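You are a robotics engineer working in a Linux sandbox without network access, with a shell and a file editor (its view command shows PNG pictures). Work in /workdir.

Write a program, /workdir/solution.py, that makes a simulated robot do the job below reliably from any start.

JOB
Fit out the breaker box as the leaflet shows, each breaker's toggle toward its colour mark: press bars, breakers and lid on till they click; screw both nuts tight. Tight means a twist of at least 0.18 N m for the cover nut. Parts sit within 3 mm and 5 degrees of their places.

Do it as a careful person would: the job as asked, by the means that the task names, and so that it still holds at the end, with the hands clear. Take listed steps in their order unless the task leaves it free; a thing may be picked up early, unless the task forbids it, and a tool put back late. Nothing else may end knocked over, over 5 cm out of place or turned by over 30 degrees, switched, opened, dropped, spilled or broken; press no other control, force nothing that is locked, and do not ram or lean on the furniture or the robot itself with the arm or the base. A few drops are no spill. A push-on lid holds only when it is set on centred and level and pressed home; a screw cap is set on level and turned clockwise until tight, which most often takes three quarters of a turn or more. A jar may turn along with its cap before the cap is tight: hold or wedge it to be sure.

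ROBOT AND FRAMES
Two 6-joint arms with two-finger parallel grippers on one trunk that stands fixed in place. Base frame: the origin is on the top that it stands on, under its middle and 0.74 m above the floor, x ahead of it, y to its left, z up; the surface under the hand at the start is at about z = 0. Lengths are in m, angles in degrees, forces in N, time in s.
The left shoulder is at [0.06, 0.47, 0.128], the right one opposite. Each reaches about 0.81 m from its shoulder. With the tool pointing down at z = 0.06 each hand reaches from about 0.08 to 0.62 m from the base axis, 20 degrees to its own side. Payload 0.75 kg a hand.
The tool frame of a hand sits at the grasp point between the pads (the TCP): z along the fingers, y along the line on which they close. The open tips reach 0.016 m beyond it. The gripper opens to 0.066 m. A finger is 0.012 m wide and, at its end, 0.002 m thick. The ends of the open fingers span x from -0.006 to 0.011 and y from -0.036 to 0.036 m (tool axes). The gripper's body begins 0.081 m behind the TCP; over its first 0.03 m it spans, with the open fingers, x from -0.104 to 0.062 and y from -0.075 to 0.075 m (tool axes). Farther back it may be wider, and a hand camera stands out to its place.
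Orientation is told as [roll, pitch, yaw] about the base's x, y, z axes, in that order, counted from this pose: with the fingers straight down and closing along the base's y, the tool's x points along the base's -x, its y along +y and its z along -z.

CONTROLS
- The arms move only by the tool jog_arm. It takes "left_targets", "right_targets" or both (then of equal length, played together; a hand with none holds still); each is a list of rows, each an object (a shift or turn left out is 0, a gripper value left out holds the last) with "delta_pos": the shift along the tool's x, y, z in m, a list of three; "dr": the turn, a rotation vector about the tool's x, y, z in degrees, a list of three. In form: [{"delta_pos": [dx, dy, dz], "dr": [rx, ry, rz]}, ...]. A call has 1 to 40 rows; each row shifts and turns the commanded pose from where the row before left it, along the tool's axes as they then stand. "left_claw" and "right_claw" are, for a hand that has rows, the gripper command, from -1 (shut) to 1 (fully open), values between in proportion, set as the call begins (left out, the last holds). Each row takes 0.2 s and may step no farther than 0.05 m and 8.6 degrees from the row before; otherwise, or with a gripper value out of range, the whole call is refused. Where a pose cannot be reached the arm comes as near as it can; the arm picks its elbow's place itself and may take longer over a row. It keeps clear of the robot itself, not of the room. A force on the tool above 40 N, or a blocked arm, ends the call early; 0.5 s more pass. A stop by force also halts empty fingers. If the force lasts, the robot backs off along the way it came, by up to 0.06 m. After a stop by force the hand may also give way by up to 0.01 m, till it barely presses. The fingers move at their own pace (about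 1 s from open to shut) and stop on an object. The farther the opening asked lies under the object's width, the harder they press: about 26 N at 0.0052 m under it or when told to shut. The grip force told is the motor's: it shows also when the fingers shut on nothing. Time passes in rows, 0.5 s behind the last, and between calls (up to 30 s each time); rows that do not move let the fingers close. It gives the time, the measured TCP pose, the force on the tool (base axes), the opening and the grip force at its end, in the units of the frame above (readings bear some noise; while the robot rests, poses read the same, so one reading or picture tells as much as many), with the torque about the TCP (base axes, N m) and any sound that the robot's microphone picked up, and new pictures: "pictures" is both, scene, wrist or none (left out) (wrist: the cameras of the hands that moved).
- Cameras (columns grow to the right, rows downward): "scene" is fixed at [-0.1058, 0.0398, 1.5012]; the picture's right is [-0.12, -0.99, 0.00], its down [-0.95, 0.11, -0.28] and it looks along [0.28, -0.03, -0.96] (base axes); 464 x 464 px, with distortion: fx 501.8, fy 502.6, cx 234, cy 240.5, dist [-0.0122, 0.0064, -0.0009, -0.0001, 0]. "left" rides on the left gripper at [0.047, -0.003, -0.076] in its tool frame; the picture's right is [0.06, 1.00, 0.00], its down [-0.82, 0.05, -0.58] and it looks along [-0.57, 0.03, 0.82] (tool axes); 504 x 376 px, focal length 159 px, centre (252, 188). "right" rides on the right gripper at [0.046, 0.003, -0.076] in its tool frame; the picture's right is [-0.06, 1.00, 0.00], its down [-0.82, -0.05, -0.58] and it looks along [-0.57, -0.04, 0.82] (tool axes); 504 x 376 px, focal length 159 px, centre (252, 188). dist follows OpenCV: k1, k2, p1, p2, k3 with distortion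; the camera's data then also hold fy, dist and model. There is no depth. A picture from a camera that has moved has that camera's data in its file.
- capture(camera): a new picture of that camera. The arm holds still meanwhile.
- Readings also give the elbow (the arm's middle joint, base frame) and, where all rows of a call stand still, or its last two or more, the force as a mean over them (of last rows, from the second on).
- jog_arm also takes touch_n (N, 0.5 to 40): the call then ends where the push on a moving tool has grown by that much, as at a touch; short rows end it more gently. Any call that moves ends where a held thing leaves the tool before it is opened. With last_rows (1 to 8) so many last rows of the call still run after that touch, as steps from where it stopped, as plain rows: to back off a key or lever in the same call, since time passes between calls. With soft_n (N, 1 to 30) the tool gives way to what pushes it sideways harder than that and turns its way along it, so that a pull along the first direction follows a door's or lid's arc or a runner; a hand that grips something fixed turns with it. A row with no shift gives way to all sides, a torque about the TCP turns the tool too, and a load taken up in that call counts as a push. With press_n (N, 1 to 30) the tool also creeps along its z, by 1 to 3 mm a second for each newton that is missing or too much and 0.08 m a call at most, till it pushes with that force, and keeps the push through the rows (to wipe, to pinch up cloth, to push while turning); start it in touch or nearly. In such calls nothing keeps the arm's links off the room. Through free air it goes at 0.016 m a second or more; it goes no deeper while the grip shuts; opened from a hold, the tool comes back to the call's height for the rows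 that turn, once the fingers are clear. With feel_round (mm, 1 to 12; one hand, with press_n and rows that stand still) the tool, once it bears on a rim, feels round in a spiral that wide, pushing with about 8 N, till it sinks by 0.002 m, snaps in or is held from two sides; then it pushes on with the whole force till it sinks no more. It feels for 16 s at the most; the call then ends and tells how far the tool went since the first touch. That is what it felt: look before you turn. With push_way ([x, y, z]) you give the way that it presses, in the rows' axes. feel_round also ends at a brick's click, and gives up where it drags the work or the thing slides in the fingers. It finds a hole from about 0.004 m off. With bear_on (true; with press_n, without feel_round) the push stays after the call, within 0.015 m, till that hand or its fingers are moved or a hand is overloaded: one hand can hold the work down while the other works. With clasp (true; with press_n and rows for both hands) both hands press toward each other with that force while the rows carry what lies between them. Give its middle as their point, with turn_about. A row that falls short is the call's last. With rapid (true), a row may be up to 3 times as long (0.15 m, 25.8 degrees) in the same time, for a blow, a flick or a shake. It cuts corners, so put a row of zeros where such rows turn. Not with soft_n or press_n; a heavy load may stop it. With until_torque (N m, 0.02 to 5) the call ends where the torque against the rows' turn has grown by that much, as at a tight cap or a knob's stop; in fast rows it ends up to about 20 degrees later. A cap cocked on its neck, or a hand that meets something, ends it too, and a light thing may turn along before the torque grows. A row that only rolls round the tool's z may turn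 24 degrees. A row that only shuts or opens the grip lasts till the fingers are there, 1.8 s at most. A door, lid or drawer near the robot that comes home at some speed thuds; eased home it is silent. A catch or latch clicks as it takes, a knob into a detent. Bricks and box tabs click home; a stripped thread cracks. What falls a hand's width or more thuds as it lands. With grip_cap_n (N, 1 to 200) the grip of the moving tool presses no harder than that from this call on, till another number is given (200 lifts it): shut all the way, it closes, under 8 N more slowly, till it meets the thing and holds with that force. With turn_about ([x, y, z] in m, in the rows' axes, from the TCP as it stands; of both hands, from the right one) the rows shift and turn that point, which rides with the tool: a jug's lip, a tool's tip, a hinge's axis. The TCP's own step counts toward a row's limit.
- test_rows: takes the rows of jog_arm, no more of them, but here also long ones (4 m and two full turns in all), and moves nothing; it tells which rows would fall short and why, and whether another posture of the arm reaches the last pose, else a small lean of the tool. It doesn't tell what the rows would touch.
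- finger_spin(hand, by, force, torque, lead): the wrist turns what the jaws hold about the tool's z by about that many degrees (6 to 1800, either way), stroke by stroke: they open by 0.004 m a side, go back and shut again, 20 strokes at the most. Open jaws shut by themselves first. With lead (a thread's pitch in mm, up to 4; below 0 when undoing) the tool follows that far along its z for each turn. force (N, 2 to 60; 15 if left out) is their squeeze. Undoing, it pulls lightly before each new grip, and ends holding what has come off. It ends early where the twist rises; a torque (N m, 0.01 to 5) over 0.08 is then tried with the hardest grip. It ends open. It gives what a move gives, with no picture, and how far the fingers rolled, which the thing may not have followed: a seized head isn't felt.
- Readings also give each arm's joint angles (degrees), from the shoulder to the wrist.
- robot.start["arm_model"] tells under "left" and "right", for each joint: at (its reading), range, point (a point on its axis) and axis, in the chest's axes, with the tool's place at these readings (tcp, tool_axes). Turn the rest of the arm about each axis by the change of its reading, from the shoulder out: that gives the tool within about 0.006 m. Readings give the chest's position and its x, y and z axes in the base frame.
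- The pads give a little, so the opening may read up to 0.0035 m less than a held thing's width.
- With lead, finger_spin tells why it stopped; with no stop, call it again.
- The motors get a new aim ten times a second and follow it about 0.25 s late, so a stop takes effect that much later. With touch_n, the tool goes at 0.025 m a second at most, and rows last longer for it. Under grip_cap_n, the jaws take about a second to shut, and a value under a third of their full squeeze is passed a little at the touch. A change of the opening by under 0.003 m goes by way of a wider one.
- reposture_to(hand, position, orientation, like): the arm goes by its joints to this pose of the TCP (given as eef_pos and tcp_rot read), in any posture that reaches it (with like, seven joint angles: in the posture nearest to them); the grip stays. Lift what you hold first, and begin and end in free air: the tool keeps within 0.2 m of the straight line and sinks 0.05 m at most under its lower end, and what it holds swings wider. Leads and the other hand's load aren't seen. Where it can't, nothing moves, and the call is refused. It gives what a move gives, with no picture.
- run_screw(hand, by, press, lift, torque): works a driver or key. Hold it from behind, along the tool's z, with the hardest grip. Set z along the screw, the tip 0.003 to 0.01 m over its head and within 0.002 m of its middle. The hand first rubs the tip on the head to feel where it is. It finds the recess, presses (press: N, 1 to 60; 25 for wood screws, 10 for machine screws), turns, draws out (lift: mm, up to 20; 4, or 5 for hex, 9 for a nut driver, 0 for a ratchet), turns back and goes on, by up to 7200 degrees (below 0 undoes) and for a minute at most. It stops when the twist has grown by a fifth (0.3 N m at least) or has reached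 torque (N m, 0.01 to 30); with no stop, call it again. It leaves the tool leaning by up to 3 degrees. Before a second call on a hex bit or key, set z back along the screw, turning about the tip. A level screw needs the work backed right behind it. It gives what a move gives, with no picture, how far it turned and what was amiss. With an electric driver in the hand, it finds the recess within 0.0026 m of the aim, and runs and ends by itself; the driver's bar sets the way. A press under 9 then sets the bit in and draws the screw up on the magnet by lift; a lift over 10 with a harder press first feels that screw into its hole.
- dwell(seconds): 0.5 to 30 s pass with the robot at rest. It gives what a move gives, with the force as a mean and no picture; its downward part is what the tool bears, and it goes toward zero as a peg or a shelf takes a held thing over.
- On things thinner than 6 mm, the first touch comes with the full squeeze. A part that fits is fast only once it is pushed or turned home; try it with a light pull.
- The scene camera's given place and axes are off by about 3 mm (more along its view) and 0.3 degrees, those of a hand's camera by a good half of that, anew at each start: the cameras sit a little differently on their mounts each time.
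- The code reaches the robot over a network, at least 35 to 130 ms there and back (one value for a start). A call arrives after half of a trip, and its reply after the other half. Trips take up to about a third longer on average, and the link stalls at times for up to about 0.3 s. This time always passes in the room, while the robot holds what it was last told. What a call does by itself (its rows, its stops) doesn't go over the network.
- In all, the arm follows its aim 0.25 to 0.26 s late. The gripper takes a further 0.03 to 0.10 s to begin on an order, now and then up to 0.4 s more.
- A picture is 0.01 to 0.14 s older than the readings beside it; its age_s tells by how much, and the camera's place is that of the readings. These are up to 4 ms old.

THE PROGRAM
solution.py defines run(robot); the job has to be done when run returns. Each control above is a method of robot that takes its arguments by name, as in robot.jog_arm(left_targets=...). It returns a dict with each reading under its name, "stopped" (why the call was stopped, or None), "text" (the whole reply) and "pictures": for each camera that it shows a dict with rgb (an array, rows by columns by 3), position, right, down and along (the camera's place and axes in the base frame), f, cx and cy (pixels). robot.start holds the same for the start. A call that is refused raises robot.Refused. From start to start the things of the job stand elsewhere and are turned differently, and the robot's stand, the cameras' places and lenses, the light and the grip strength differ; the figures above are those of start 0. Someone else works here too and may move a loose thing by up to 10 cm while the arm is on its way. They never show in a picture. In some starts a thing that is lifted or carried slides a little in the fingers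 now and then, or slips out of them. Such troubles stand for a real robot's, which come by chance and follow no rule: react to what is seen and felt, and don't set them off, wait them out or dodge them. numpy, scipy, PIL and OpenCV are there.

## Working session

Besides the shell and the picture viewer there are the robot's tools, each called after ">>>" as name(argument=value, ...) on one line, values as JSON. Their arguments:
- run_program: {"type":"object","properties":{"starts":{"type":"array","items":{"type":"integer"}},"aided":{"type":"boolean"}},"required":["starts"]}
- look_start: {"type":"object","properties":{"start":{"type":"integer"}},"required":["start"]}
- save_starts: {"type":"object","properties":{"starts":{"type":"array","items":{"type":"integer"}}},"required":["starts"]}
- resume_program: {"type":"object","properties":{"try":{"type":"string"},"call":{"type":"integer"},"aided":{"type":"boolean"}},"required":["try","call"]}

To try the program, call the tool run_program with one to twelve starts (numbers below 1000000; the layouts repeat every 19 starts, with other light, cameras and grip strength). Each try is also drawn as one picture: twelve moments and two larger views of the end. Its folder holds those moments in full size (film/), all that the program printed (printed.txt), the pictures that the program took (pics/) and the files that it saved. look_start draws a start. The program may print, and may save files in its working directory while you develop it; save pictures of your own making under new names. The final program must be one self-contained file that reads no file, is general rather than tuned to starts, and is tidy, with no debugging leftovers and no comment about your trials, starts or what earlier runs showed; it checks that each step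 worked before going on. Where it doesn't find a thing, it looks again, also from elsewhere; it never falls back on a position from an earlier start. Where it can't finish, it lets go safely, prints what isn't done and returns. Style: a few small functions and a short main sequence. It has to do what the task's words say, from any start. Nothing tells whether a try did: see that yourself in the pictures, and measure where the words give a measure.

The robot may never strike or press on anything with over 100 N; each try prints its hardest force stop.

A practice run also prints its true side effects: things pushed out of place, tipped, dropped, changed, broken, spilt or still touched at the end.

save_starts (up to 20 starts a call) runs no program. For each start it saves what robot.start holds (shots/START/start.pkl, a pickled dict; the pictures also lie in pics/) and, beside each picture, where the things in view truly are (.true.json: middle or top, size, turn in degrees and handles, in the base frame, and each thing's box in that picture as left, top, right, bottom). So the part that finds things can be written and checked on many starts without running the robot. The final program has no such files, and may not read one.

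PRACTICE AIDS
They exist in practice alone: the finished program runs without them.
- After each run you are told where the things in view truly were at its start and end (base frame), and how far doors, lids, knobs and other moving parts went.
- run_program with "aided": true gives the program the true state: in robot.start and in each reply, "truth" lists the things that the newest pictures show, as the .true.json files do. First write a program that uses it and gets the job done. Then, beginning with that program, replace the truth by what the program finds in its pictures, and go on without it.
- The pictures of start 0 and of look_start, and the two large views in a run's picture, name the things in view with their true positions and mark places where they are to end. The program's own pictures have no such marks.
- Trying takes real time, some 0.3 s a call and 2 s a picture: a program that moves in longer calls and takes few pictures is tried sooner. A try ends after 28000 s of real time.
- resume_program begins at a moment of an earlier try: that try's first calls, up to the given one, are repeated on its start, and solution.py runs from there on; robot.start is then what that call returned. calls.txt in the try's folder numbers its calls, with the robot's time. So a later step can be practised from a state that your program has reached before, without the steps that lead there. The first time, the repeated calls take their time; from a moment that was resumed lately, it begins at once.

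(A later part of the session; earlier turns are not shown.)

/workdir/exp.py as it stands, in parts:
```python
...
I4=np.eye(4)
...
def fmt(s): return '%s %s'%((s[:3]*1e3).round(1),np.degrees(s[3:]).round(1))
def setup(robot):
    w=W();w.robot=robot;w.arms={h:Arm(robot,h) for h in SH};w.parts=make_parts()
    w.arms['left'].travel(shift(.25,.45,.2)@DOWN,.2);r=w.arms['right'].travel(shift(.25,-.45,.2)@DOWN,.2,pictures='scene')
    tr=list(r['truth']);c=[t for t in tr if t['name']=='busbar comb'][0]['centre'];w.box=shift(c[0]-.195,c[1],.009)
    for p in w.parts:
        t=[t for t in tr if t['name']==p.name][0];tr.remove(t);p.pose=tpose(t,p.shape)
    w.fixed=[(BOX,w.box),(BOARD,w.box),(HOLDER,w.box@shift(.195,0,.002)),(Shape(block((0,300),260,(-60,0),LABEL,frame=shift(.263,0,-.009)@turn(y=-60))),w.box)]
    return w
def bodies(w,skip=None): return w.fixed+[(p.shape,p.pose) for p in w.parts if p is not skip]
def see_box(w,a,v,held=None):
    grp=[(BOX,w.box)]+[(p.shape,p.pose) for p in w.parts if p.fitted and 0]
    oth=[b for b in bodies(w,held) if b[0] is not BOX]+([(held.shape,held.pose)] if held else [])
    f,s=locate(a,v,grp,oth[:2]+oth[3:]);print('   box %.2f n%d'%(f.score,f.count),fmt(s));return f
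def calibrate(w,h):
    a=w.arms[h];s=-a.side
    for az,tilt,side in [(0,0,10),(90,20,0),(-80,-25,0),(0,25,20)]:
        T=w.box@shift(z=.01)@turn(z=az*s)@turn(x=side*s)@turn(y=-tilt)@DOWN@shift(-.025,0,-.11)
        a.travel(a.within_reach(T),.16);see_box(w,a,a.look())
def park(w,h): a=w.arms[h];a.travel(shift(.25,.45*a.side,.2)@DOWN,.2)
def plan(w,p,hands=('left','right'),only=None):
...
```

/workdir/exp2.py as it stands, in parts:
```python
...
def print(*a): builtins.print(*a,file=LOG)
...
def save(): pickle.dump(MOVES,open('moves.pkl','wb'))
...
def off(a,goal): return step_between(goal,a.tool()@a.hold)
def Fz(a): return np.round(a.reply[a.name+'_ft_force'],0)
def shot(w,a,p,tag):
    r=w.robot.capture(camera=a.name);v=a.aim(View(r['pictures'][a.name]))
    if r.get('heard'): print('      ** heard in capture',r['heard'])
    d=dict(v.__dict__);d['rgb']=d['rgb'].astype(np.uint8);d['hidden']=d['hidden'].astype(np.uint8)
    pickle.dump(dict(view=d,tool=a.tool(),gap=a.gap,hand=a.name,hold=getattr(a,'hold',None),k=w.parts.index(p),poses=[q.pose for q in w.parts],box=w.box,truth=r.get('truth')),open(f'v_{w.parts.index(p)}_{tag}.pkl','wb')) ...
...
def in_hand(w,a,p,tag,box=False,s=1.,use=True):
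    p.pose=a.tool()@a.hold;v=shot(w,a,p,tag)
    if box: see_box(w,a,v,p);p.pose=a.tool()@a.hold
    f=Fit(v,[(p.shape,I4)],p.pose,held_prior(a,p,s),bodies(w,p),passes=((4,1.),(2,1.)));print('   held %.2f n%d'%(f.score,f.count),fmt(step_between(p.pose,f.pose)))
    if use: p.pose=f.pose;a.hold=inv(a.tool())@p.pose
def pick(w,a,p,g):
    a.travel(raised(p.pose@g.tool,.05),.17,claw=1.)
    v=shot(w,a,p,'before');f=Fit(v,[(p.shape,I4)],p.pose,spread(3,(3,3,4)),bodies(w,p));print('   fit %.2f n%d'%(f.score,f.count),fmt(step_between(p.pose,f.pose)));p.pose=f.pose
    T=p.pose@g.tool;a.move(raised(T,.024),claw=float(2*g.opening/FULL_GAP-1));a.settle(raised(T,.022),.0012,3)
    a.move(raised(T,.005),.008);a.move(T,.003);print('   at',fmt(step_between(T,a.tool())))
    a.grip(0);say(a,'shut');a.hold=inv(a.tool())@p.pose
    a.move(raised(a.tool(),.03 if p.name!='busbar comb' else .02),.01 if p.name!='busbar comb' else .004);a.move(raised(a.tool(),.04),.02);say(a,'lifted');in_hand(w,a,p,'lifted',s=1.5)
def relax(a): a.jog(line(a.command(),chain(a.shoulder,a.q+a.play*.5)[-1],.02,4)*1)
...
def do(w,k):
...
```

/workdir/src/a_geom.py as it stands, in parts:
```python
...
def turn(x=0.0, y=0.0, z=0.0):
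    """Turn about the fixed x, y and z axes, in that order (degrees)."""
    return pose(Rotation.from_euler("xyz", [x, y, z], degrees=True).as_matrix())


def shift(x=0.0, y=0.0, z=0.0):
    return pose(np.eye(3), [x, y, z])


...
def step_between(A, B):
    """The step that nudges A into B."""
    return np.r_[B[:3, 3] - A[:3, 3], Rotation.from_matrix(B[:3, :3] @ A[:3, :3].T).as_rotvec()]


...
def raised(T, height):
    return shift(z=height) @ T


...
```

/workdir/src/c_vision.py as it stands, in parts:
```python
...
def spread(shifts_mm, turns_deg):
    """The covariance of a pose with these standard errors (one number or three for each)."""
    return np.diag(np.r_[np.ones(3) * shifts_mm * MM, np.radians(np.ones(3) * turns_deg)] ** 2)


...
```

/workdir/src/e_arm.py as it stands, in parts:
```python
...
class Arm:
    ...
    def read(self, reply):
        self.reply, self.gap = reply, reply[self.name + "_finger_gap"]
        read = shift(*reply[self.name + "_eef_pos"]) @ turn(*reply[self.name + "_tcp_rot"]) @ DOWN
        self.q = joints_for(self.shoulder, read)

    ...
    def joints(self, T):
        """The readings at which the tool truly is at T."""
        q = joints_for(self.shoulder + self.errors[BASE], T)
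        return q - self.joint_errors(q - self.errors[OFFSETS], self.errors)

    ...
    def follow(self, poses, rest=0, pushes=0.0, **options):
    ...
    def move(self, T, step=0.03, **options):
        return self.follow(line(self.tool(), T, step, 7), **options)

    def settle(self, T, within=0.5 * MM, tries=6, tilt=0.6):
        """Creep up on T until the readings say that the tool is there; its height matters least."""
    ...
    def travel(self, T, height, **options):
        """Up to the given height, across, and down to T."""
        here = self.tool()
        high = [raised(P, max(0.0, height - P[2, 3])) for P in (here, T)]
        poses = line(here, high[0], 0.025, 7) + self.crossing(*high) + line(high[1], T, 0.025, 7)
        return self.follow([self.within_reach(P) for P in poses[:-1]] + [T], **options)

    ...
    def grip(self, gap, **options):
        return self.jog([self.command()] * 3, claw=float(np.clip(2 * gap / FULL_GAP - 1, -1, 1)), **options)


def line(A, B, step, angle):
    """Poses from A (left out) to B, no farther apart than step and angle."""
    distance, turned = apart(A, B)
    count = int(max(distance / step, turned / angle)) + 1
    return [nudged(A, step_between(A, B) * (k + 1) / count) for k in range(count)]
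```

```bash
cd /workdir; for s in 0 2; do echo "== $s"; sed -n '/main breaker/,$p' runs/013_start$s/log.txt | grep -vE "^   box|dump|shut|lifted|held|fit |seated|truth" | cut -c1-110; done; grep -A30 "busbar comb plan" runs/013_start2/log.txt | grep -E "held|fit|shut|lifted|seated|truth|box"
```

```text
== 0
main breaker block plan right cost 1.2 lean 10 width 0.045 yaw -90
   at [0.8 0.6 1.4] [ 0.1 -0.1 -0.1]
    peck 0 1 [-0.2 -0.1  6.8] [0.  0.1 0.1] -> [2.1 1.1 4.9] [ 0.6 -0.2 -0.1] [ 5.  7. 15.]
      more [2.1 1.2 4.9] [ 0.6 -0.2 -0.1] [ -2. -10.   9.]
    peck 1 1 [0.  0.8 6.2] [0.3 0.1 0.3] -> [-1.   0.3  1.4] [ 0.1 -0.   0. ] [2. 3. 6.]
      ** heard snap t85.8
    down [-1.1  0.4  0.3] [ 0.1  0.2 -0. ] [ 3.  4. 11.]
twenty amp breaker plan right cost 2.3 lean 0 width 0.045 yaw 90
   at [-0.5 -0.9 -3. ] [-0.1  0.3  0.1]
      ** heard snap t117.7
    peck 0 1 [ 0.  -0.4  5.5] [-0.   0.2  0. ] -> [-0.   0.5 -0.1] [ 0.  -0.1 -0. ] [ 1. -2.  4.]
      ** heard pop t120.1
      ** heard snap t121.5
ten amp breaker plan right cost 2.2 lean 0 width 0.045 yaw 90
   at [ 0.  -0.8 -0.5] [0.  0.1 0.1]
      ** heard pop t149.8
    peck 0 0 [-0.9 -1.   6.6] [-0.4  0.2 -0.2] -> [0.4 0.9 1.1] [ 0.1 -0.2 -0.2] [1. 2. 6.]
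      ** heard snap t152.3
sixteen amp breaker plan right cost 2.2 lean 0 width 0.045 yaw 90
   at [-0.5 -0.9 -2.7] [-0.1  0.   0.1]
      ** heard pop t179.4
      ** heard snap t183.5
    peck 0 0 [-0.6 -0.2  5.5] [-0.2  0.2 -0. ] -> [0.2 0.4 0.1] [ 0.2 -0.2  0.1] [2. 6. 8.]
sixteen amp breaker plan right cost 2.2 lean 0 width 0.045 yaw 90
   at [ 1.1 -0.9 -1.5] [-0.  0. -0.]
    peck 0 1 [-0.5 -0.4  5.6] [-0.2  0.2 -0.2] -> [0.3 0.7 1.7] [ 0.2 -0.1  0.3] [-0. -1.  0.]
    down [0.2 1.1 1. ] [ 0.1 -0.1  0.1] [-1. -4.  4.]
      ** heard snap t220.0
    push 10 [0.4 0.7 0.1] [-0.1 -0.  -0. ] [ -6. -13.   7.]
twenty amp breaker plan right cost 2.2 lean 0 width 0.045 yaw 90
   at [ 0.4 -1.  -1.4] [-0.2  0.1  0.1]
      ** heard pop t249.8
    peck 0 0 [-1.3 -1.1  5.2] [-0.   0.1 -0.1] -> [0.1 0.8 1.3] [ 0.2 -0.  -0.1] [-0.  2.  2.]
ten amp breaker plan right cost 2.2 lean 0 width 0.045 yaw 90
   at [-0.4 -1.5 -2.1] [-0.1 -0.4  0.2]
    peck 0 1 [-0.2  0.1  6.6] [-0.1 -0.   0.1] -> [0.5 0.3 0.8] [ 0.1 -0.1 -0. ] [-1.  1.  5.]
    down [0.5 0.6 0.5] [ 0.2 -0.1 -0. ] [-0.  1.  7.]
      ** heard snap t286.6
    push 10 [ 0.1 -0.  -0.2] [-0.2  0.1 -0. ] [ -6. -10.   7.]
      ** heard pop t289.0
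sixteen amp breaker plan right cost 2.2 lean 0 width 0.045 yaw 90
   at [ 0.2  0.1 -1. ] [ 0.1  0.1 -0.1]
    peck 0 1 [ 0.2 -0.   6. ] [-0.1  0.   0.1] -> [ 0.1 -0.2  1. ] [ 0.1 -0.2 -0.3] [1. 2. 6.]
      ** heard snap t320.8
    down [0.2 0.1 0.1] [ 0.1 -0.2 -0.3] [-1. -2.  7.]
busbar comb plan right cost 6.3 lean 10 width 0.006 yaw -90
   at [1.1 1.  0.9] [ 0.5 -0.7 -0.1]
    peck 0 1 [-0.1  0.4 12.4] [-0.   0.3  0.1] -> [0.2 1.3 3. ] [-0.1  0.   0.1] [1. 2. 2.]
    down [0.6 2.5 0.5] [ 0.2 -0.1  0.1] [ 1.  1. 15.]
    push 10 [0.5 2.7 0.5] [-0.3  0.4  0.1] [ -6. -12.  11.]
      ** heard pop t358.1
    push 15 [0.4 3.1 0.3] [-0.  -0.1  0.1] [2. 4. 9.]
== 2
main breaker block plan right cost 1.2 lean -25 width 0.045 yaw 90
   at [ 0.3 -0.2 -1.5] [-0.1  0.   0. ]
    peck 0 1 [0.6 0.3 6.3] [ 0.1 -0.2 -0.3] -> [0.1 0.7 1.1] [ 0.1  0.1 -0.2] [2. 1. 6.]
    down [0.4 1.6 1.1] [ 0.3  0.  -0.2] [-0. -3.  6.]
      ** heard snap t80.2
    push 10 [ 0.5  0.7 -0. ] [-0.5  0.1  0.1] [-2. -5. 13.]
twenty amp breaker plan right cost 3.6 lean -15 width 0.045 yaw 90
   at [ 0.3 -0.2 -1.5] [-0.1  0.   0.1]
      ** heard pop t103.8
      ** heard snap t108.4
    peck 0 0 [-1.  -2.   4.8] [-0.5  0.3  0. ] -> [-0.3 -0.2 -0.1] [0.1 0.1 0.1] [0. 0. 5.]
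ten amp breaker plan right cost 3.1 lean -10 width 0.045 yaw 90
   at [ 0.4 -1.4 -1.9] [-0.3  0.4 -0.1]
    peck 0 1 [-0.5  0.4  6. ] [-0.1  0.3  0.2] -> [-0.4 -0.3  1. ] [-0.1  0.1  0.2] [3. 5. 4.]
      ** heard snap t140.0
    down [0.  0.2 0.2] [ 0.1 -0.   0.1] [ 7. 13.  3.]
sixteen amp breaker plan right cost 2.7 lean -10 width 0.045 yaw 90
   at [-0.5 -1.  -1.6] [-0.1  0.   0.1]
      ** heard pop t163.6
    peck 0 0 [-1.9 -0.1  5.8] [0.1 0.1 0.2] -> [1.2 0.1 4.1] [ 0.4 -0.1 -0.2] [-1. -2.  4.]
      ** heard snap t176.2
    peck 1 0 [0.4 1.  7.5] [ 0.1 -0.1 -0. ] -> [ 0.2  0.4 -0. ] [ 0.2 -0.1 -0.1] [-2. -3.  4.]
sixteen amp breaker plan right cost 2.3 lean -5 width 0.045 yaw 90
   at [-0.3  0.5 -1.1] [-0.3  0.  -0. ]
    peck 0 0 [0.3 0.2 8.1] [ 0.4 -0.3 -0.1] -> [-0.2  0.3  4.7] [ 0.5 -0.2  0.2] [3. 3. 3.]
      more [-0.1  0.   2.6] [ 0.1 -0.3 -0.3] [-2. -6.  0.]
    peck 1 1 [0.4 0.5 8.3] [ 0.2 -0.1 -0. ] -> [0.6 0.5 4.4] [ 0.3 -0.2 -0. ] [1. 3. 2.]
      more [ 0.5 -0.2  2.6] [-0.3  0.1  0. ] [ -6. -12.  -0.]
    down [0.3 0.  3.2] [ 0.4 -0.1 -0.1] [ 6. 10. -2.]
    push 10 [ 0.2 -0.   0.8] [0.1 0.  0.3] [-0. -1.  4.]
      ** heard snap, pop t219.0
    push 15 [ 0.5 -0.   0.2] [-0.1 -0.2  0.1] [-1. -3. 12.]
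twenty amp breaker plan right cost 2.3 lean 0 width 0.045 yaw 90
   at [-1.2 -0.3 -2. ] [-0.   0.3  0. ]
      ** heard pop t247.8
      ** heard snap t249.4
    peck 0 1 [-0.1  0.   5.8] [-0.1  0.2  0. ] -> [ 0.6  0.1 -0. ] [ 0.3 -0.3  0.2] [ 6.  8. 11.]
ten amp breaker plan right cost 2.2 lean 0 width 0.045 yaw 90
   at [-0.8 -0.7 -2. ] [-0.1  0.3 -0.2]
      ** heard pop t277.2
    peck 0 1 [ 0.4 -0.4  7.3] [-0.2 -0.1 -0.1] -> [0.  0.4 3. ] [ 0.   0.1 -0. ] [1. 0. 2.]
      ** heard pop t283.0
      ** heard snap t283.9
      ** heard pop t286.2
    peck 1 1 [0.  0.2 7.8] [ 0.1 -0.1 -0.1] -> [0.6 1.6 3.8] [ 0.5 -0.3  0.2] [-0.  1.  2.]
      ** heard snap t289.1
    peck 2 1 [1.  0.7 7.5] [ 0.2 -0.2 -0.1] -> [0.4 0.6 1.8] [ 0.1  0.1 -0.1] [0. 1. 2.]
sixteen amp breaker plan right cost 2.2 lean 0 width 0.045 yaw 90
   at [ 0.   0.2 -1. ] [-0.1 -0.2  0.1]
      ** heard snap t318.9
    peck 0 1 [-0.4 -0.3  5.4] [-0.2  0.1  0.1] -> [0.2 0.1 0.3] [ 0.2 -0.1 -0.3] [-3. -3.  3.]
busbar comb plan left cost 10.2 lean 20 width 0.006 yaw 90
   at [ 1.2 -0.2 -0.9] [-0.3 -0.4  0.1]
    peck 0 1 [ 0.3  0.  11.7] [-0.1 -0.   0.1] -> [-0.4  1.1  3.6] [-0.2 -0.1 -0.1] [-2.  3.  1.]
    down [0.3 1.  0.8] [-0.4 -0.4  0. ] [-0.  3.  7.]
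    push 10 [0.3 1.1 0.7] [0.2 0.2 0.2] [-6.  6.  7.]
      ** heard snap t355.0
    push 15 [0.4 1.2 0.7] [-0.2 -0.2 -0.1] [ 5. -6.  8.]
      ** heard snap t357.2
   fit 0.64 n231 [ 0.5  0.9 -1.6] [-0.  -0.2  0. ]
   shut t338.2 F [-3.3, 2.6, -0.8] gap 0.0048 33.2 {}
   lifted t341.1 F [-11.8, 9.7, -2.4] gap 0.0048 33.1 {}
   held 0.50 n219 [-0.1 -0.2 -0.3] [0.2 0.1 0. ]
   box 0.82 n299 [ 0.7  0.3 -0.2] [ 0.1 -0.1  0.1]
   held 0.43 n190 [-0.2  0.  -0.1] [-0.   0.2  0.1]
   box 0.91 n267 [-0.1  0.2 -0.1] [ 0.1  0.  -0. ]
   held 0.30 n174 [-0.1 -0.  -0.1] [-0.1  0.1  0. ]
   box 0.73 n514 [ 0.2  0.4 -0.1] [ 0.1 -0.   0. ]
   seated 0.18 [1.5 0.8 0.5] [-0.  -1.7  0.3]
   truth [1. 2.] [0.052, 0.077] -90.0 0 OK
```

```bash
cd /workdir
cat > exp3.py <<'E'
exec(open('/workdir/exp2.py').read())
TIP=np.array([.0057,0,.016])
def tru(w,p,goal):
    tr=[t for t in w.robot.capture(camera='scene').get('truth',[]) if t['name']==p.name]
    if tr: t=min(tr,key=lambda t:np.linalg.norm(t['centre']-goal[:3,3]));return np.round((t['centre']-goal[:3,3])*1e3),t['foot_top_z'],t['yaw'],t['tilt']
def measure(w,a,p,goal,tag):
    v=shot(w,a,p,tag);see_box(w,a,v);f=Fit(v,[(p.shape,I4)],goal,spread(2,.3),bodies(w,p));print('   measured',tag,'%.2f'%f.score,fmt(step_between(goal,f.pose)),tru(w,p,goal))
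def loose(w,p,rim,over=0.,side=(0,0)):
    a,g,goal=plan(w,p)
    if getattr(w,'active',a) is not a: park(w,w.active.name)
    w.active=a;pick(w,a,p,g)
    tool=lambda h,s=(0,0):shift(s[0],s[1],h)@goal@inv(a.hold)
    a.travel(tool(max(over,rim)+.014,side),.2);in_hand(w,a,p,'over',True,.3)
    a.move(tool(rim+.006,side),.006)
    for k in range(4):
        a.move(tool(rim+.002),.004);a.settle(tool(rim+.002),.5*MM,4);a.follow(line(tool(rim+.002),tool(.0018),.0015,5),1,touching=True);print('    peck',fmt(off(a,goal)),Fz(a))
        if off(a,goal)[2]<rim-.0015: break
    a.grip(g.width+.005);a.move(raised(a.tool(),.035),.01);a.grip(.066);p.pose=goal;p.fitted=True;measure(w,a,p,goal,'loose');return a,g,goal
def steps(a,ref,d,n,stop):
    T=a.tool();a.sounds=[]
    for k in range(1,n+1):
        a.follow([shift(*np.array(d)*MM*k)@T],2,touching=True);print('      ',k,fmt(step_between(ref,a.tool())),np.round(a.reply[a.name+'_mean force'],1))
        if any(stop in s for s in a.sounds): break
def poke(w,a,p,goal,point,n=14):
    T=goal@shift(*MM*np.array(point));T=shift(*T[:3,3])@turn(z=-90*a.side)@DOWN@shift(*-TIP)
    a.travel(raised(T,.02),T[2,3]+.03,claw=-1.);a.settle(raised(T,.012),.0008,3);a.move(raised(T,.003),.003);print('    poke');steps(a,T,(0,0,-1),n,'snap');relax(a);a.move(raised(T,.035),.006);a.grip(.066);measure(w,a,p,goal,'poked')
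    return T
def pull(w,a,p,g,goal):
    T=goal@g.tool;a.travel(raised(T,.02),T[2,3]+.03,claw=float(2*(g.width+.008)/FULL_GAP-1));a.settle(raised(T,.02),.0006,4);a.move(T,.004);a.sounds=[];a.grip(0);print('    pull');steps(a,a.tool(),(0,0,1.5),14,'pop');relax(a)
    a.grip(g.width+.006);a.move(raised(a.tool(),.035),.01);a.grip(.066);measure(w,a,p,goal,'pulled')
def shove(w,a,p,goal):
    T=goal@shift(.008,-.00875-.0053-.003 if len(p.shape.solids)<14 else -.0179-.0053-.003,.058);T=shift(*T[:3,3])@turn(z=90)@DOWN@shift(*-TIP)
    a.travel(raised(T,.02),T[2,3]+.03,claw=-1.);a.settle(raised(T,.02),.0008,3);a.move(T,.004);print('    shove');steps(a,T,(0,1,0),14,'pop');print('    back');a.move(T,.001);a.move(raised(T,.04),.006);a.grip(.066);measure(w,a,p,goal,'shoved')
def nut(w,k,mode):
    p=w.parts[k];a,g,goal=plan(w,p)
    if w.active is not a: park(w,w.active.name)
    w.active=a;pick(w,a,p,g);goal=raised(goal,.0065)
    tool=lambda h,s=(0,0):shift(s[0],s[1],h)@goal@inv(a.hold)
    a.travel(tool(.025),.2);v=shot(w,a,p,'over');a.move(tool(.013),.004)
    for s in MM*np.array([(0,0),(0,0),(1.5,0),(-1.5,0),(0,1.5),(0,-1.5)]):
        a.move(tool(.012,s),.004);a.settle(tool(.011,s),.5*MM,4);a.follow(line(tool(.011,s),tool(.002,s),.0015,5),1,touching=True);print('    peck',fmt(off(a,goal)),Fz(a))
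        if off(a,goal)[2]<.006: break
    a.grip(g.width+.008);a.move(raised(a.tool(),.03),.01);p.pose=goal;h='left' if k==12 else 'right'
    if h!=a.name: park(w,a.name);a=w.active=w.arms[h]
    T=shift(*goal[:3,3])@shift(z=.0135);T=T@turn(z=np.degrees(a.joints(T@DOWN)[0]))@DOWN
    a.travel(raised(T,.035),.2,claw=1.);v=shot(w,a,p,'on');f=Fit(v,[(p.shape,I4)],goal,spread((2,2,1),.5),bodies(w,p));print('   nut %.2f'%f.score,fmt(step_between(goal,f.pose)),tru(w,p,goal))
    if f.score>.3: T=shift(*step_between(goal,f.pose)[:2])@T
    a.move(raised(T,.022),claw=.1);a.settle(raised(T,.02),.0005);a.move(T,.004);a.settle(T,.0006,3);print('   at',fmt(step_between(T,a.tool())),np.degrees(a.q))
    for j in range(5):
        r=w.robot.finger_spin(hand=a.name,by=1800,force=mode,torque=.25,lead=1.0);a.read(r)
        print('    spin',fmt(step_between(T,a.tool())),np.degrees(a.q[5]),r[a.name+'_torque'],a.gap,{k:v for k,v in r.items() if not k.startswith(('left','right','chest','text','pictures','truth','head')) and v},tru(w,p,goal))
        if r['stopped'] and 'room' not in r['stopped']: break
        if r['stopped']: a.grip(.036);a.move(raised(T,-.003),.004)
    if k==12:
        a.grip(.036);a.move(raised(T,-.005),.004);a.grip(0);print('    twist test')
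        for j in range(16):
            r=w.robot.jog_arm(**{a.name+'_targets':[dict(dr=[0,0,3.]),{},{}]});a.read(r);print('      ',j,np.degrees(a.q[5]).round(1),r[a.name+'_torque'],r.get('heard') or '',tru(w,p,goal)[2] if j%3==0 else '')
    a.grip(.036);a.move(raised(a.tool(),.04),.01)
E
cat > solution.py <<'E'
exec(open('/workdir/exp3.py').read())
import os
def run(robot):
    w=setup(robot);n=int(os.getcwd().split('start')[-1])
    try:
      if n in(1,4):
        calibrate(w,'right');park(w,'right');calibrate(w,'left');w.active=w.arms['left'];w.parts[11].seat=shift(0,0,.0135)
        do(w,11);nut(w,12,15 if n==1 else 8);nut(w,13,25 if n==1 else 15)
      else:
        calibrate(w,'right');w.active=w.arms['right'];plan.__defaults__=(('right',),None)
        k={0:0,5:1,2:3,3:2}[n];p=w.parts[k]
        a,g,goal=loose(w,p,.005,.022*(k>1));pt=(0,0,23.4) if k<2 else (5,0,65.5)
        poke(w,a,p,goal,pt);poke(w,a,p,goal,pt,10);pull(w,a,p,g,goal);poke(w,a,p,goal,pt)
        if k>1: shove(w,a,p,goal);poke(w,a,p,goal,pt)
    except Exception: print(traceback.format_exc())
    save()
E
```

```text
(no output)
```

>>> run_program(starts=[0,1,2,3,4,5], aided=true)

```text
start 0: the program ran to its end; ended at 165 s after 128 calls; force stops 0; side effects: none; picture: runs/014_start0/film.png
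truly, at the start (base frame, m): busbar comb middle [0.46, -0.025, 0.024], turned -90.0 degrees; breaker box cover middle [0.341, 0.36, 0.045], turned -10.0 degrees; earth terminal bar middle [0.416, -0.047, 0.021], turned -117.0 degrees; neutral terminal bar middle [0.405, 0.057, 0.021], turned 18.0 degrees; main breaker block middle [0.459, -0.467, 0.043], turned -11.0 degrees; twenty amp breaker middle [0.395, -0.24, 0.046], turned -90.0 degrees; ten amp breaker middle [0.25, -0.36, 0.046], turned -90.0 degrees; sixteen amp breaker middle [0.25, -0.24, 0.046], turned -90.0 degrees; sixteen amp breaker middle [0.395, -0.36, 0.046], turned -90.0 degrees; twenty amp breaker middle [0.25, -0.42, 0.046], turned -90.0 degrees; ten amp breaker middle [0.395, -0.3, 0.046], turned -90.0 degrees; sixteen amp breaker middle [0.25, -0.3, 0.046], turned -90.0 degrees; cover nut middle [0.485, -0.225, 0.019], turned -66.0 degrees; cover nut middle [0.169, -0.26, 0.019], turned 153.0 degrees; window lid middle [0.384, 0.186, 0.021], turned -9.0 degrees; breaker box back middle [0.265, -0.025, 0.052], turned -90.0 degrees
truly, at the end (base frame, m): busbar comb middle [0.46, -0.025, 0.024], turned -90.0 degrees; breaker box cover middle [0.341, 0.36, 0.045], turned -10.0 degrees; earth terminal bar middle [0.196, 0.026, 0.033], turned -90.0 degrees; neutral terminal bar middle [0.405, 0.057, 0.021], turned 18.0 degrees; main breaker block middle [0.458, -0.467, 0.043], turned -11.0 degrees; twenty amp breaker middle [0.395, -0.24, 0.046], turned -90.0 degrees; ten amp breaker middle [0.25, -0.36, 0.046], turned -90.0 degrees; sixteen amp breaker middle [0.25, -0.24, 0.046], turned -90.0 degrees; sixteen amp breaker middle [0.395, -0.36, 0.046], turned -90.0 degrees; twenty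 amp breaker middle [0.25, -0.42, 0.046], turned -90.0 degrees; ten amp breaker middle [0.395, -0.3, 0.046], turned -90.0 degrees; sixteen amp breaker middle [0.25, -0.3, 0.046], turned -90.0 degrees; cover nut middle [0.485, -0.225, 0.019], turned -66.0 degrees; window lid middle [0.384, 0.186, 0.021], turned -9.0 degrees; breaker box back middle [0.266, -0.024, 0.057], turned -90.0 degrees; breaker box work board middle [0.325, -0.025, 0.01], turned -90.0 degrees

start 1: the program ran to its end; ended at 593 s after 164 calls; force stops 0; side effects: none; picture: runs/014_start1/film.png
truly, at the start (base frame, m): busbar comb middle [0.51, -0.075, 0.024], turned -90.0 degrees; breaker box cover middle [0.302, 0.326, 0.045], turned 27.0 degrees; earth terminal bar middle [0.453, -0.103, 0.021], turned -134.0 degrees; neutral terminal bar middle [0.482, -0.029, 0.021], turned -78.0 degrees; main breaker block middle [0.335, -0.622, 0.037], turned 48.0 degrees; twenty amp breaker middle [0.445, -0.29, 0.046], turned -90.0 degrees; ten amp breaker middle [0.3, -0.41, 0.046], turned -90.0 degrees; sixteen amp breaker middle [0.3, -0.29, 0.046], turned -90.0 degrees; sixteen amp breaker middle [0.445, -0.41, 0.046], turned -90.0 degrees; twenty amp breaker middle [0.3, -0.47, 0.046], turned -90.0 degrees; ten amp breaker middle [0.445, -0.35, 0.046], turned -90.0 degrees; sixteen amp breaker middle [0.3, -0.35, 0.046], turned -90.0 degrees; cover nut middle [0.494, 0.131, 0.019], turned 61.0 degrees; cover nut middle [0.47, -0.25, 0.019], turned 132.0 degrees; window lid middle [0.375, 0.137, 0.021], turned 0.0 degrees; breaker box back middle [0.315, -0.075, 0.052], turned -90.0 degrees
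truly, at the end (base frame, m): busbar comb middle [0.51, -0.075, 0.024], turned -90.0 degrees; breaker box cover middle [0.34, -0.067, 0.065], turned -79.0 degrees; earth terminal bar middle [0.462, -0.099, 0.021], turned -130.0 degrees; neutral terminal bar middle [0.482, -0.029, 0.021], turned -78.0 degrees; main breaker block middle [0.335, -0.622, 0.037], turned 48.0 degrees; twenty amp breaker middle [0.445, -0.29, 0.046], turned -90.0 degrees; ten amp breaker middle [0.3, -0.41, 0.046], turned -90.0 degrees; sixteen amp breaker middle [0.3, -0.29, 0.046], turned -90.0 degrees; sixteen amp breaker middle [0.445, -0.41, 0.046], turned -90.0 degrees; twenty amp breaker middle [0.3, -0.47, 0.046], turned -90.0 degrees; ten amp breaker middle [0.445, -0.35, 0.046], turned -90.0 degrees; sixteen amp breaker middle [0.3, -0.35, 0.046], turned -90.0 degrees; cover nut middle [0.316, 0.056, 0.096], turned -156.0 degrees; cover nut middle [0.32, -0.177, 0.095], turned 132.0 degrees; window lid middle [0.375, 0.137, 0.021], turned 0.0 degrees; breaker box back middle [0.341, -0.066, 0.058], turned -80.0 degrees

start 2: the program ran to its end; ended at 190 s after 160 calls; force stops 0; side effects: none; picture: runs/014_start2/film.png
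truly, at the start (base frame, m): busbar comb middle [0.51, 0.025, 0.024], turned -90.0 degrees; breaker box cover middle [0.362, 0.44, 0.045], turned 177.0 degrees; earth terminal bar middle [0.482, -0.043, 0.021], turned 92.0 degrees; neutral terminal bar middle [0.532, 0.156, 0.021], turned -18.0 degrees; main breaker block middle [0.504, -0.408, 0.046], turned -43.0 degrees; twenty amp breaker middle [0.445, -0.19, 0.046], turned -90.0 degrees; ten amp breaker middle [0.3, -0.31, 0.046], turned -90.0 degrees; sixteen amp breaker middle [0.3, -0.19, 0.046], turned -90.0 degrees; sixteen amp breaker middle [0.445, -0.31, 0.046], turned -90.0 degrees; twenty amp breaker middle [0.3, -0.37, 0.046], turned -90.0 degrees; ten amp breaker middle [0.445, -0.25, 0.046], turned -90.0 degrees; sixteen amp breaker middle [0.3, -0.25, 0.046], turned -90.0 degrees; cover nut middle [0.507, 0.203, 0.019], turned -90.0 degrees; cover nut middle [0.48, -0.149, 0.019], turned 41.0 degrees; window lid middle [0.375, 0.237, 0.021], turned 0.0 degrees; breaker box back middle [0.315, 0.025, 0.052], turned -90.0 degrees
truly, at the end (base frame, m): busbar comb middle [0.51, 0.025, 0.024], turned -90.0 degrees; breaker box cover middle [0.362, 0.44, 0.045], turned 177.0 degrees; earth terminal bar middle [0.482, -0.043, 0.021], turned 92.0 degrees; neutral terminal bar middle [0.532, 0.156, 0.021], turned -18.0 degrees; main breaker block middle [0.504, -0.408, 0.046], turned -43.0 degrees; twenty amp breaker middle [0.315, 0.062, 0.054], turned -88.0 degrees; ten amp breaker middle [0.3, -0.31, 0.046], turned -90.0 degrees; sixteen amp breaker middle [0.3, -0.19, 0.046], turned -90.0 degrees; sixteen amp breaker middle [0.445, -0.31, 0.046], turned -90.0 degrees; twenty amp breaker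 middle [0.3, -0.37, 0.046], turned -90.0 degrees; ten amp breaker middle [0.445, -0.25, 0.046], turned -90.0 degrees; sixteen amp breaker middle [0.3, -0.25, 0.046], turned -90.0 degrees; cover nut middle [0.507, 0.203, 0.019], turned -90.0 degrees; cover nut middle [0.48, -0.149, 0.019], turned 41.0 degrees; window lid middle [0.375, 0.237, 0.021], turned 0.0 degrees; breaker box back middle [0.315, 0.025, 0.052], turned -90.0 degrees

start 3: the program ran to its end; ended at 235 s after 166 calls; force stops 0; side effects: none; picture: runs/014_start3/film.png
truly, at the start (base frame, m): busbar comb middle [0.51, 0.025, 0.024], turned -90.0 degrees; breaker box cover middle [0.369, 0.443, 0.045], turned -139.0 degrees; earth terminal bar middle [0.546, -0.241, 0.021], turned -22.0 degrees; neutral terminal bar middle [0.474, 0.15, 0.021], turned 83.0 degrees; main breaker block middle [0.202, -0.282, 0.046], turned 0.0 degrees; twenty amp breaker middle [0.445, -0.19, 0.046], turned -90.0 degrees; ten amp breaker middle [0.3, -0.31, 0.046], turned -90.0 degrees; sixteen amp breaker middle [0.3, -0.19, 0.046], turned -90.0 degrees; sixteen amp breaker middle [0.445, -0.31, 0.046], turned -90.0 degrees; twenty amp breaker middle [0.3, -0.37, 0.046], turned -90.0 degrees; ten amp breaker middle [0.445, -0.25, 0.046], turned -90.0 degrees; sixteen amp breaker middle [0.3, -0.25, 0.046], turned -90.0 degrees; cover nut middle [0.521, 0.229, 0.019], turned 174.0 degrees; cover nut middle [0.535, -0.351, 0.019], turned 43.0 degrees; window lid middle [0.375, 0.237, 0.021], turned 0.0 degrees; breaker box back middle [0.315, 0.025, 0.052], turned -90.0 degrees
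truly, at the end (base frame, m): busbar comb middle [0.51, 0.025, 0.024], turned -90.0 degrees; breaker box cover middle [0.369, 0.443, 0.045], turned -139.0 degrees; earth terminal bar middle [0.546, -0.241, 0.021], turned -22.0 degrees; neutral terminal bar middle [0.474, 0.15, 0.021], turned 83.0 degrees; main breaker block middle [0.315, 0.09, 0.054], turned -90.0 degrees; twenty amp breaker middle [0.445, -0.19, 0.046], turned -90.0 degrees; ten amp breaker middle [0.3, -0.31, 0.046], turned -90.0 degrees; sixteen amp breaker middle [0.3, -0.19, 0.046], turned -90.0 degrees; sixteen amp breaker middle [0.445, -0.31, 0.046], turned -90.0 degrees; twenty amp breaker middle [0.3, -0.37, 0.046], turned -90.0 degrees; ten amp breaker middle [0.445, -0.25, 0.046], turned -90.0 degrees; sixteen amp breaker middle [0.3, -0.25, 0.046], turned -90.0 degrees; cover nut middle [0.521, 0.229, 0.019], turned 174.0 degrees; cover nut middle [0.535, -0.351, 0.019], turned 43.0 degrees; window lid middle [0.375, 0.237, 0.021], turned 0.0 degrees; breaker box back middle [0.315, 0.026, 0.052], turned -90.0 degrees

start 4: the program ran to its end; ended at 858 s after 150 calls; force stops 0; side effects: none; picture: runs/014_start4/film.png
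truly, at the start (base frame, m): busbar comb middle [0.46, 0.075, 0.024], turned -90.0 degrees; breaker box cover middle [0.356, 0.519, 0.045], turned 5.0 degrees; earth terminal bar middle [0.523, -0.198, 0.017], turned -31.0 degrees; neutral terminal bar middle [0.439, 0.289, 0.021], turned -61.0 degrees; main breaker block middle [0.347, -0.415, 0.042], turned -15.0 degrees; twenty amp breaker middle [0.395, -0.14, 0.046], turned -90.0 degrees; ten amp breaker middle [0.25, -0.26, 0.046], turned -90.0 degrees; sixteen amp breaker middle [0.25, -0.14, 0.046], turned -90.0 degrees; sixteen amp breaker middle [0.395, -0.26, 0.046], turned -90.0 degrees; twenty amp breaker middle [0.25, -0.32, 0.046], turned -90.0 degrees; ten amp breaker middle [0.395, -0.2, 0.046], turned -90.0 degrees; sixteen amp breaker middle [0.25, -0.2, 0.046], turned -90.0 degrees; cover nut middle [0.468, 0.192, 0.019], turned -125.0 degrees; cover nut middle [0.382, 0.18, 0.019], turned -152.0 degrees; window lid middle [0.287, 0.303, 0.021], turned -180.0 degrees; breaker box back middle [0.265, 0.075, 0.052], turned -90.0 degrees
truly, at the end (base frame, m): busbar comb middle [0.46, 0.074, 0.024], turned -90.0 degrees; breaker box cover middle [0.265, 0.073, 0.059], turned -90.0 degrees; earth terminal bar middle [0.525, -0.199, 0.017], turned -31.0 degrees; neutral terminal bar middle [0.439, 0.288, 0.021], turned -61.0 degrees; main breaker block middle [0.347, -0.417, 0.042], turned -15.0 degrees; twenty amp breaker middle [0.395, -0.141, 0.046], turned -90.0 degrees; ten amp breaker middle [0.25, -0.261, 0.046], turned -90.0 degrees; sixteen amp breaker middle [0.25, -0.141, 0.046], turned -90.0 degrees; sixteen amp breaker middle [0.395, -0.261, 0.046], turned -90.0 degrees; twenty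 amp breaker middle [0.25, -0.321, 0.046], turned -90.0 degrees; ten amp breaker middle [0.395, -0.201, 0.046], turned -90.0 degrees; sixteen amp breaker middle [0.25, -0.201, 0.046], turned -90.0 degrees; cover nut middle [0.264, 0.199, 0.09], turned 66.0 degrees; cover nut middle [0.265, -0.051, 0.09], turned 100.0 degrees; window lid middle [0.287, 0.302, 0.021], turned -180.0 degrees; breaker box back middle [0.265, 0.074, 0.052], turned -90.0 degrees

start 5: the program ran to its end; ended at 142 s after 105 calls; force stops 0; side effects: none; picture: runs/014_start5/film.png
truly, at the start (base frame, m): busbar comb middle [0.46, 0.075, 0.024], turned -90.0 degrees; breaker box cover middle [0.428, 0.459, 0.044], turned -4.0 degrees; earth terminal bar middle [0.427, -0.101, 0.021], turned -174.0 degrees; neutral terminal bar middle [0.406, -0.051, 0.021], turned 107.0 degrees; main breaker block middle [0.264, -0.47, 0.037], turned -92.0 degrees; twenty amp breaker middle [0.395, -0.14, 0.046], turned -90.0 degrees; ten amp breaker middle [0.25, -0.26, 0.046], turned -90.0 degrees; sixteen amp breaker middle [0.25, -0.14, 0.046], turned -90.0 degrees; sixteen amp breaker middle [0.395, -0.26, 0.046], turned -90.0 degrees; twenty amp breaker middle [0.25, -0.32, 0.046], turned -90.0 degrees; ten amp breaker middle [0.395, -0.2, 0.046], turned -90.0 degrees; sixteen amp breaker middle [0.25, -0.2, 0.046], turned -90.0 degrees; cover nut middle [0.494, 0.004, 0.019], turned -24.0 degrees; cover nut middle [0.474, -0.157, 0.019], turned 18.0 degrees; window lid middle [0.325, 0.287, 0.021], turned 0.0 degrees; breaker box work board middle [0.325, 0.075, 0.01], turned -90.0 degrees
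truly, at the end (base frame, m): busbar comb middle [0.46, 0.075, 0.024], turned -90.0 degrees; breaker box cover middle [0.428, 0.459, 0.044], turned -4.0 degrees; earth terminal bar middle [0.427, -0.101, 0.021], turned -174.0 degrees; neutral terminal bar middle [0.197, 0.026, 0.025], turned -90.0 degrees; main breaker block middle [0.264, -0.47, 0.037], turned -92.0 degrees; twenty amp breaker middle [0.395, -0.14, 0.046], turned -90.0 degrees; ten amp breaker middle [0.25, -0.26, 0.046], turned -90.0 degrees; sixteen amp breaker middle [0.25, -0.14, 0.046], turned -90.0 degrees; sixteen amp breaker middle [0.395, -0.26, 0.046], turned -90.0 degrees; twenty amp breaker middle [0.25, -0.32, 0.046], turned -90.0 degrees; ten amp breaker middle [0.395, -0.2, 0.046], turned -90.0 degrees; sixteen amp breaker middle [0.25, -0.2, 0.046], turned -90.0 degrees; cover nut middle [0.494, 0.004, 0.019], turned -24.0 degrees; cover nut middle [0.474, -0.157, 0.019], turned 18.0 degrees; window lid middle [0.325, 0.287, 0.021], turned 0.0 degrees; breaker box back middle [0.265, 0.076, 0.052], turned -90.0 degrees
```

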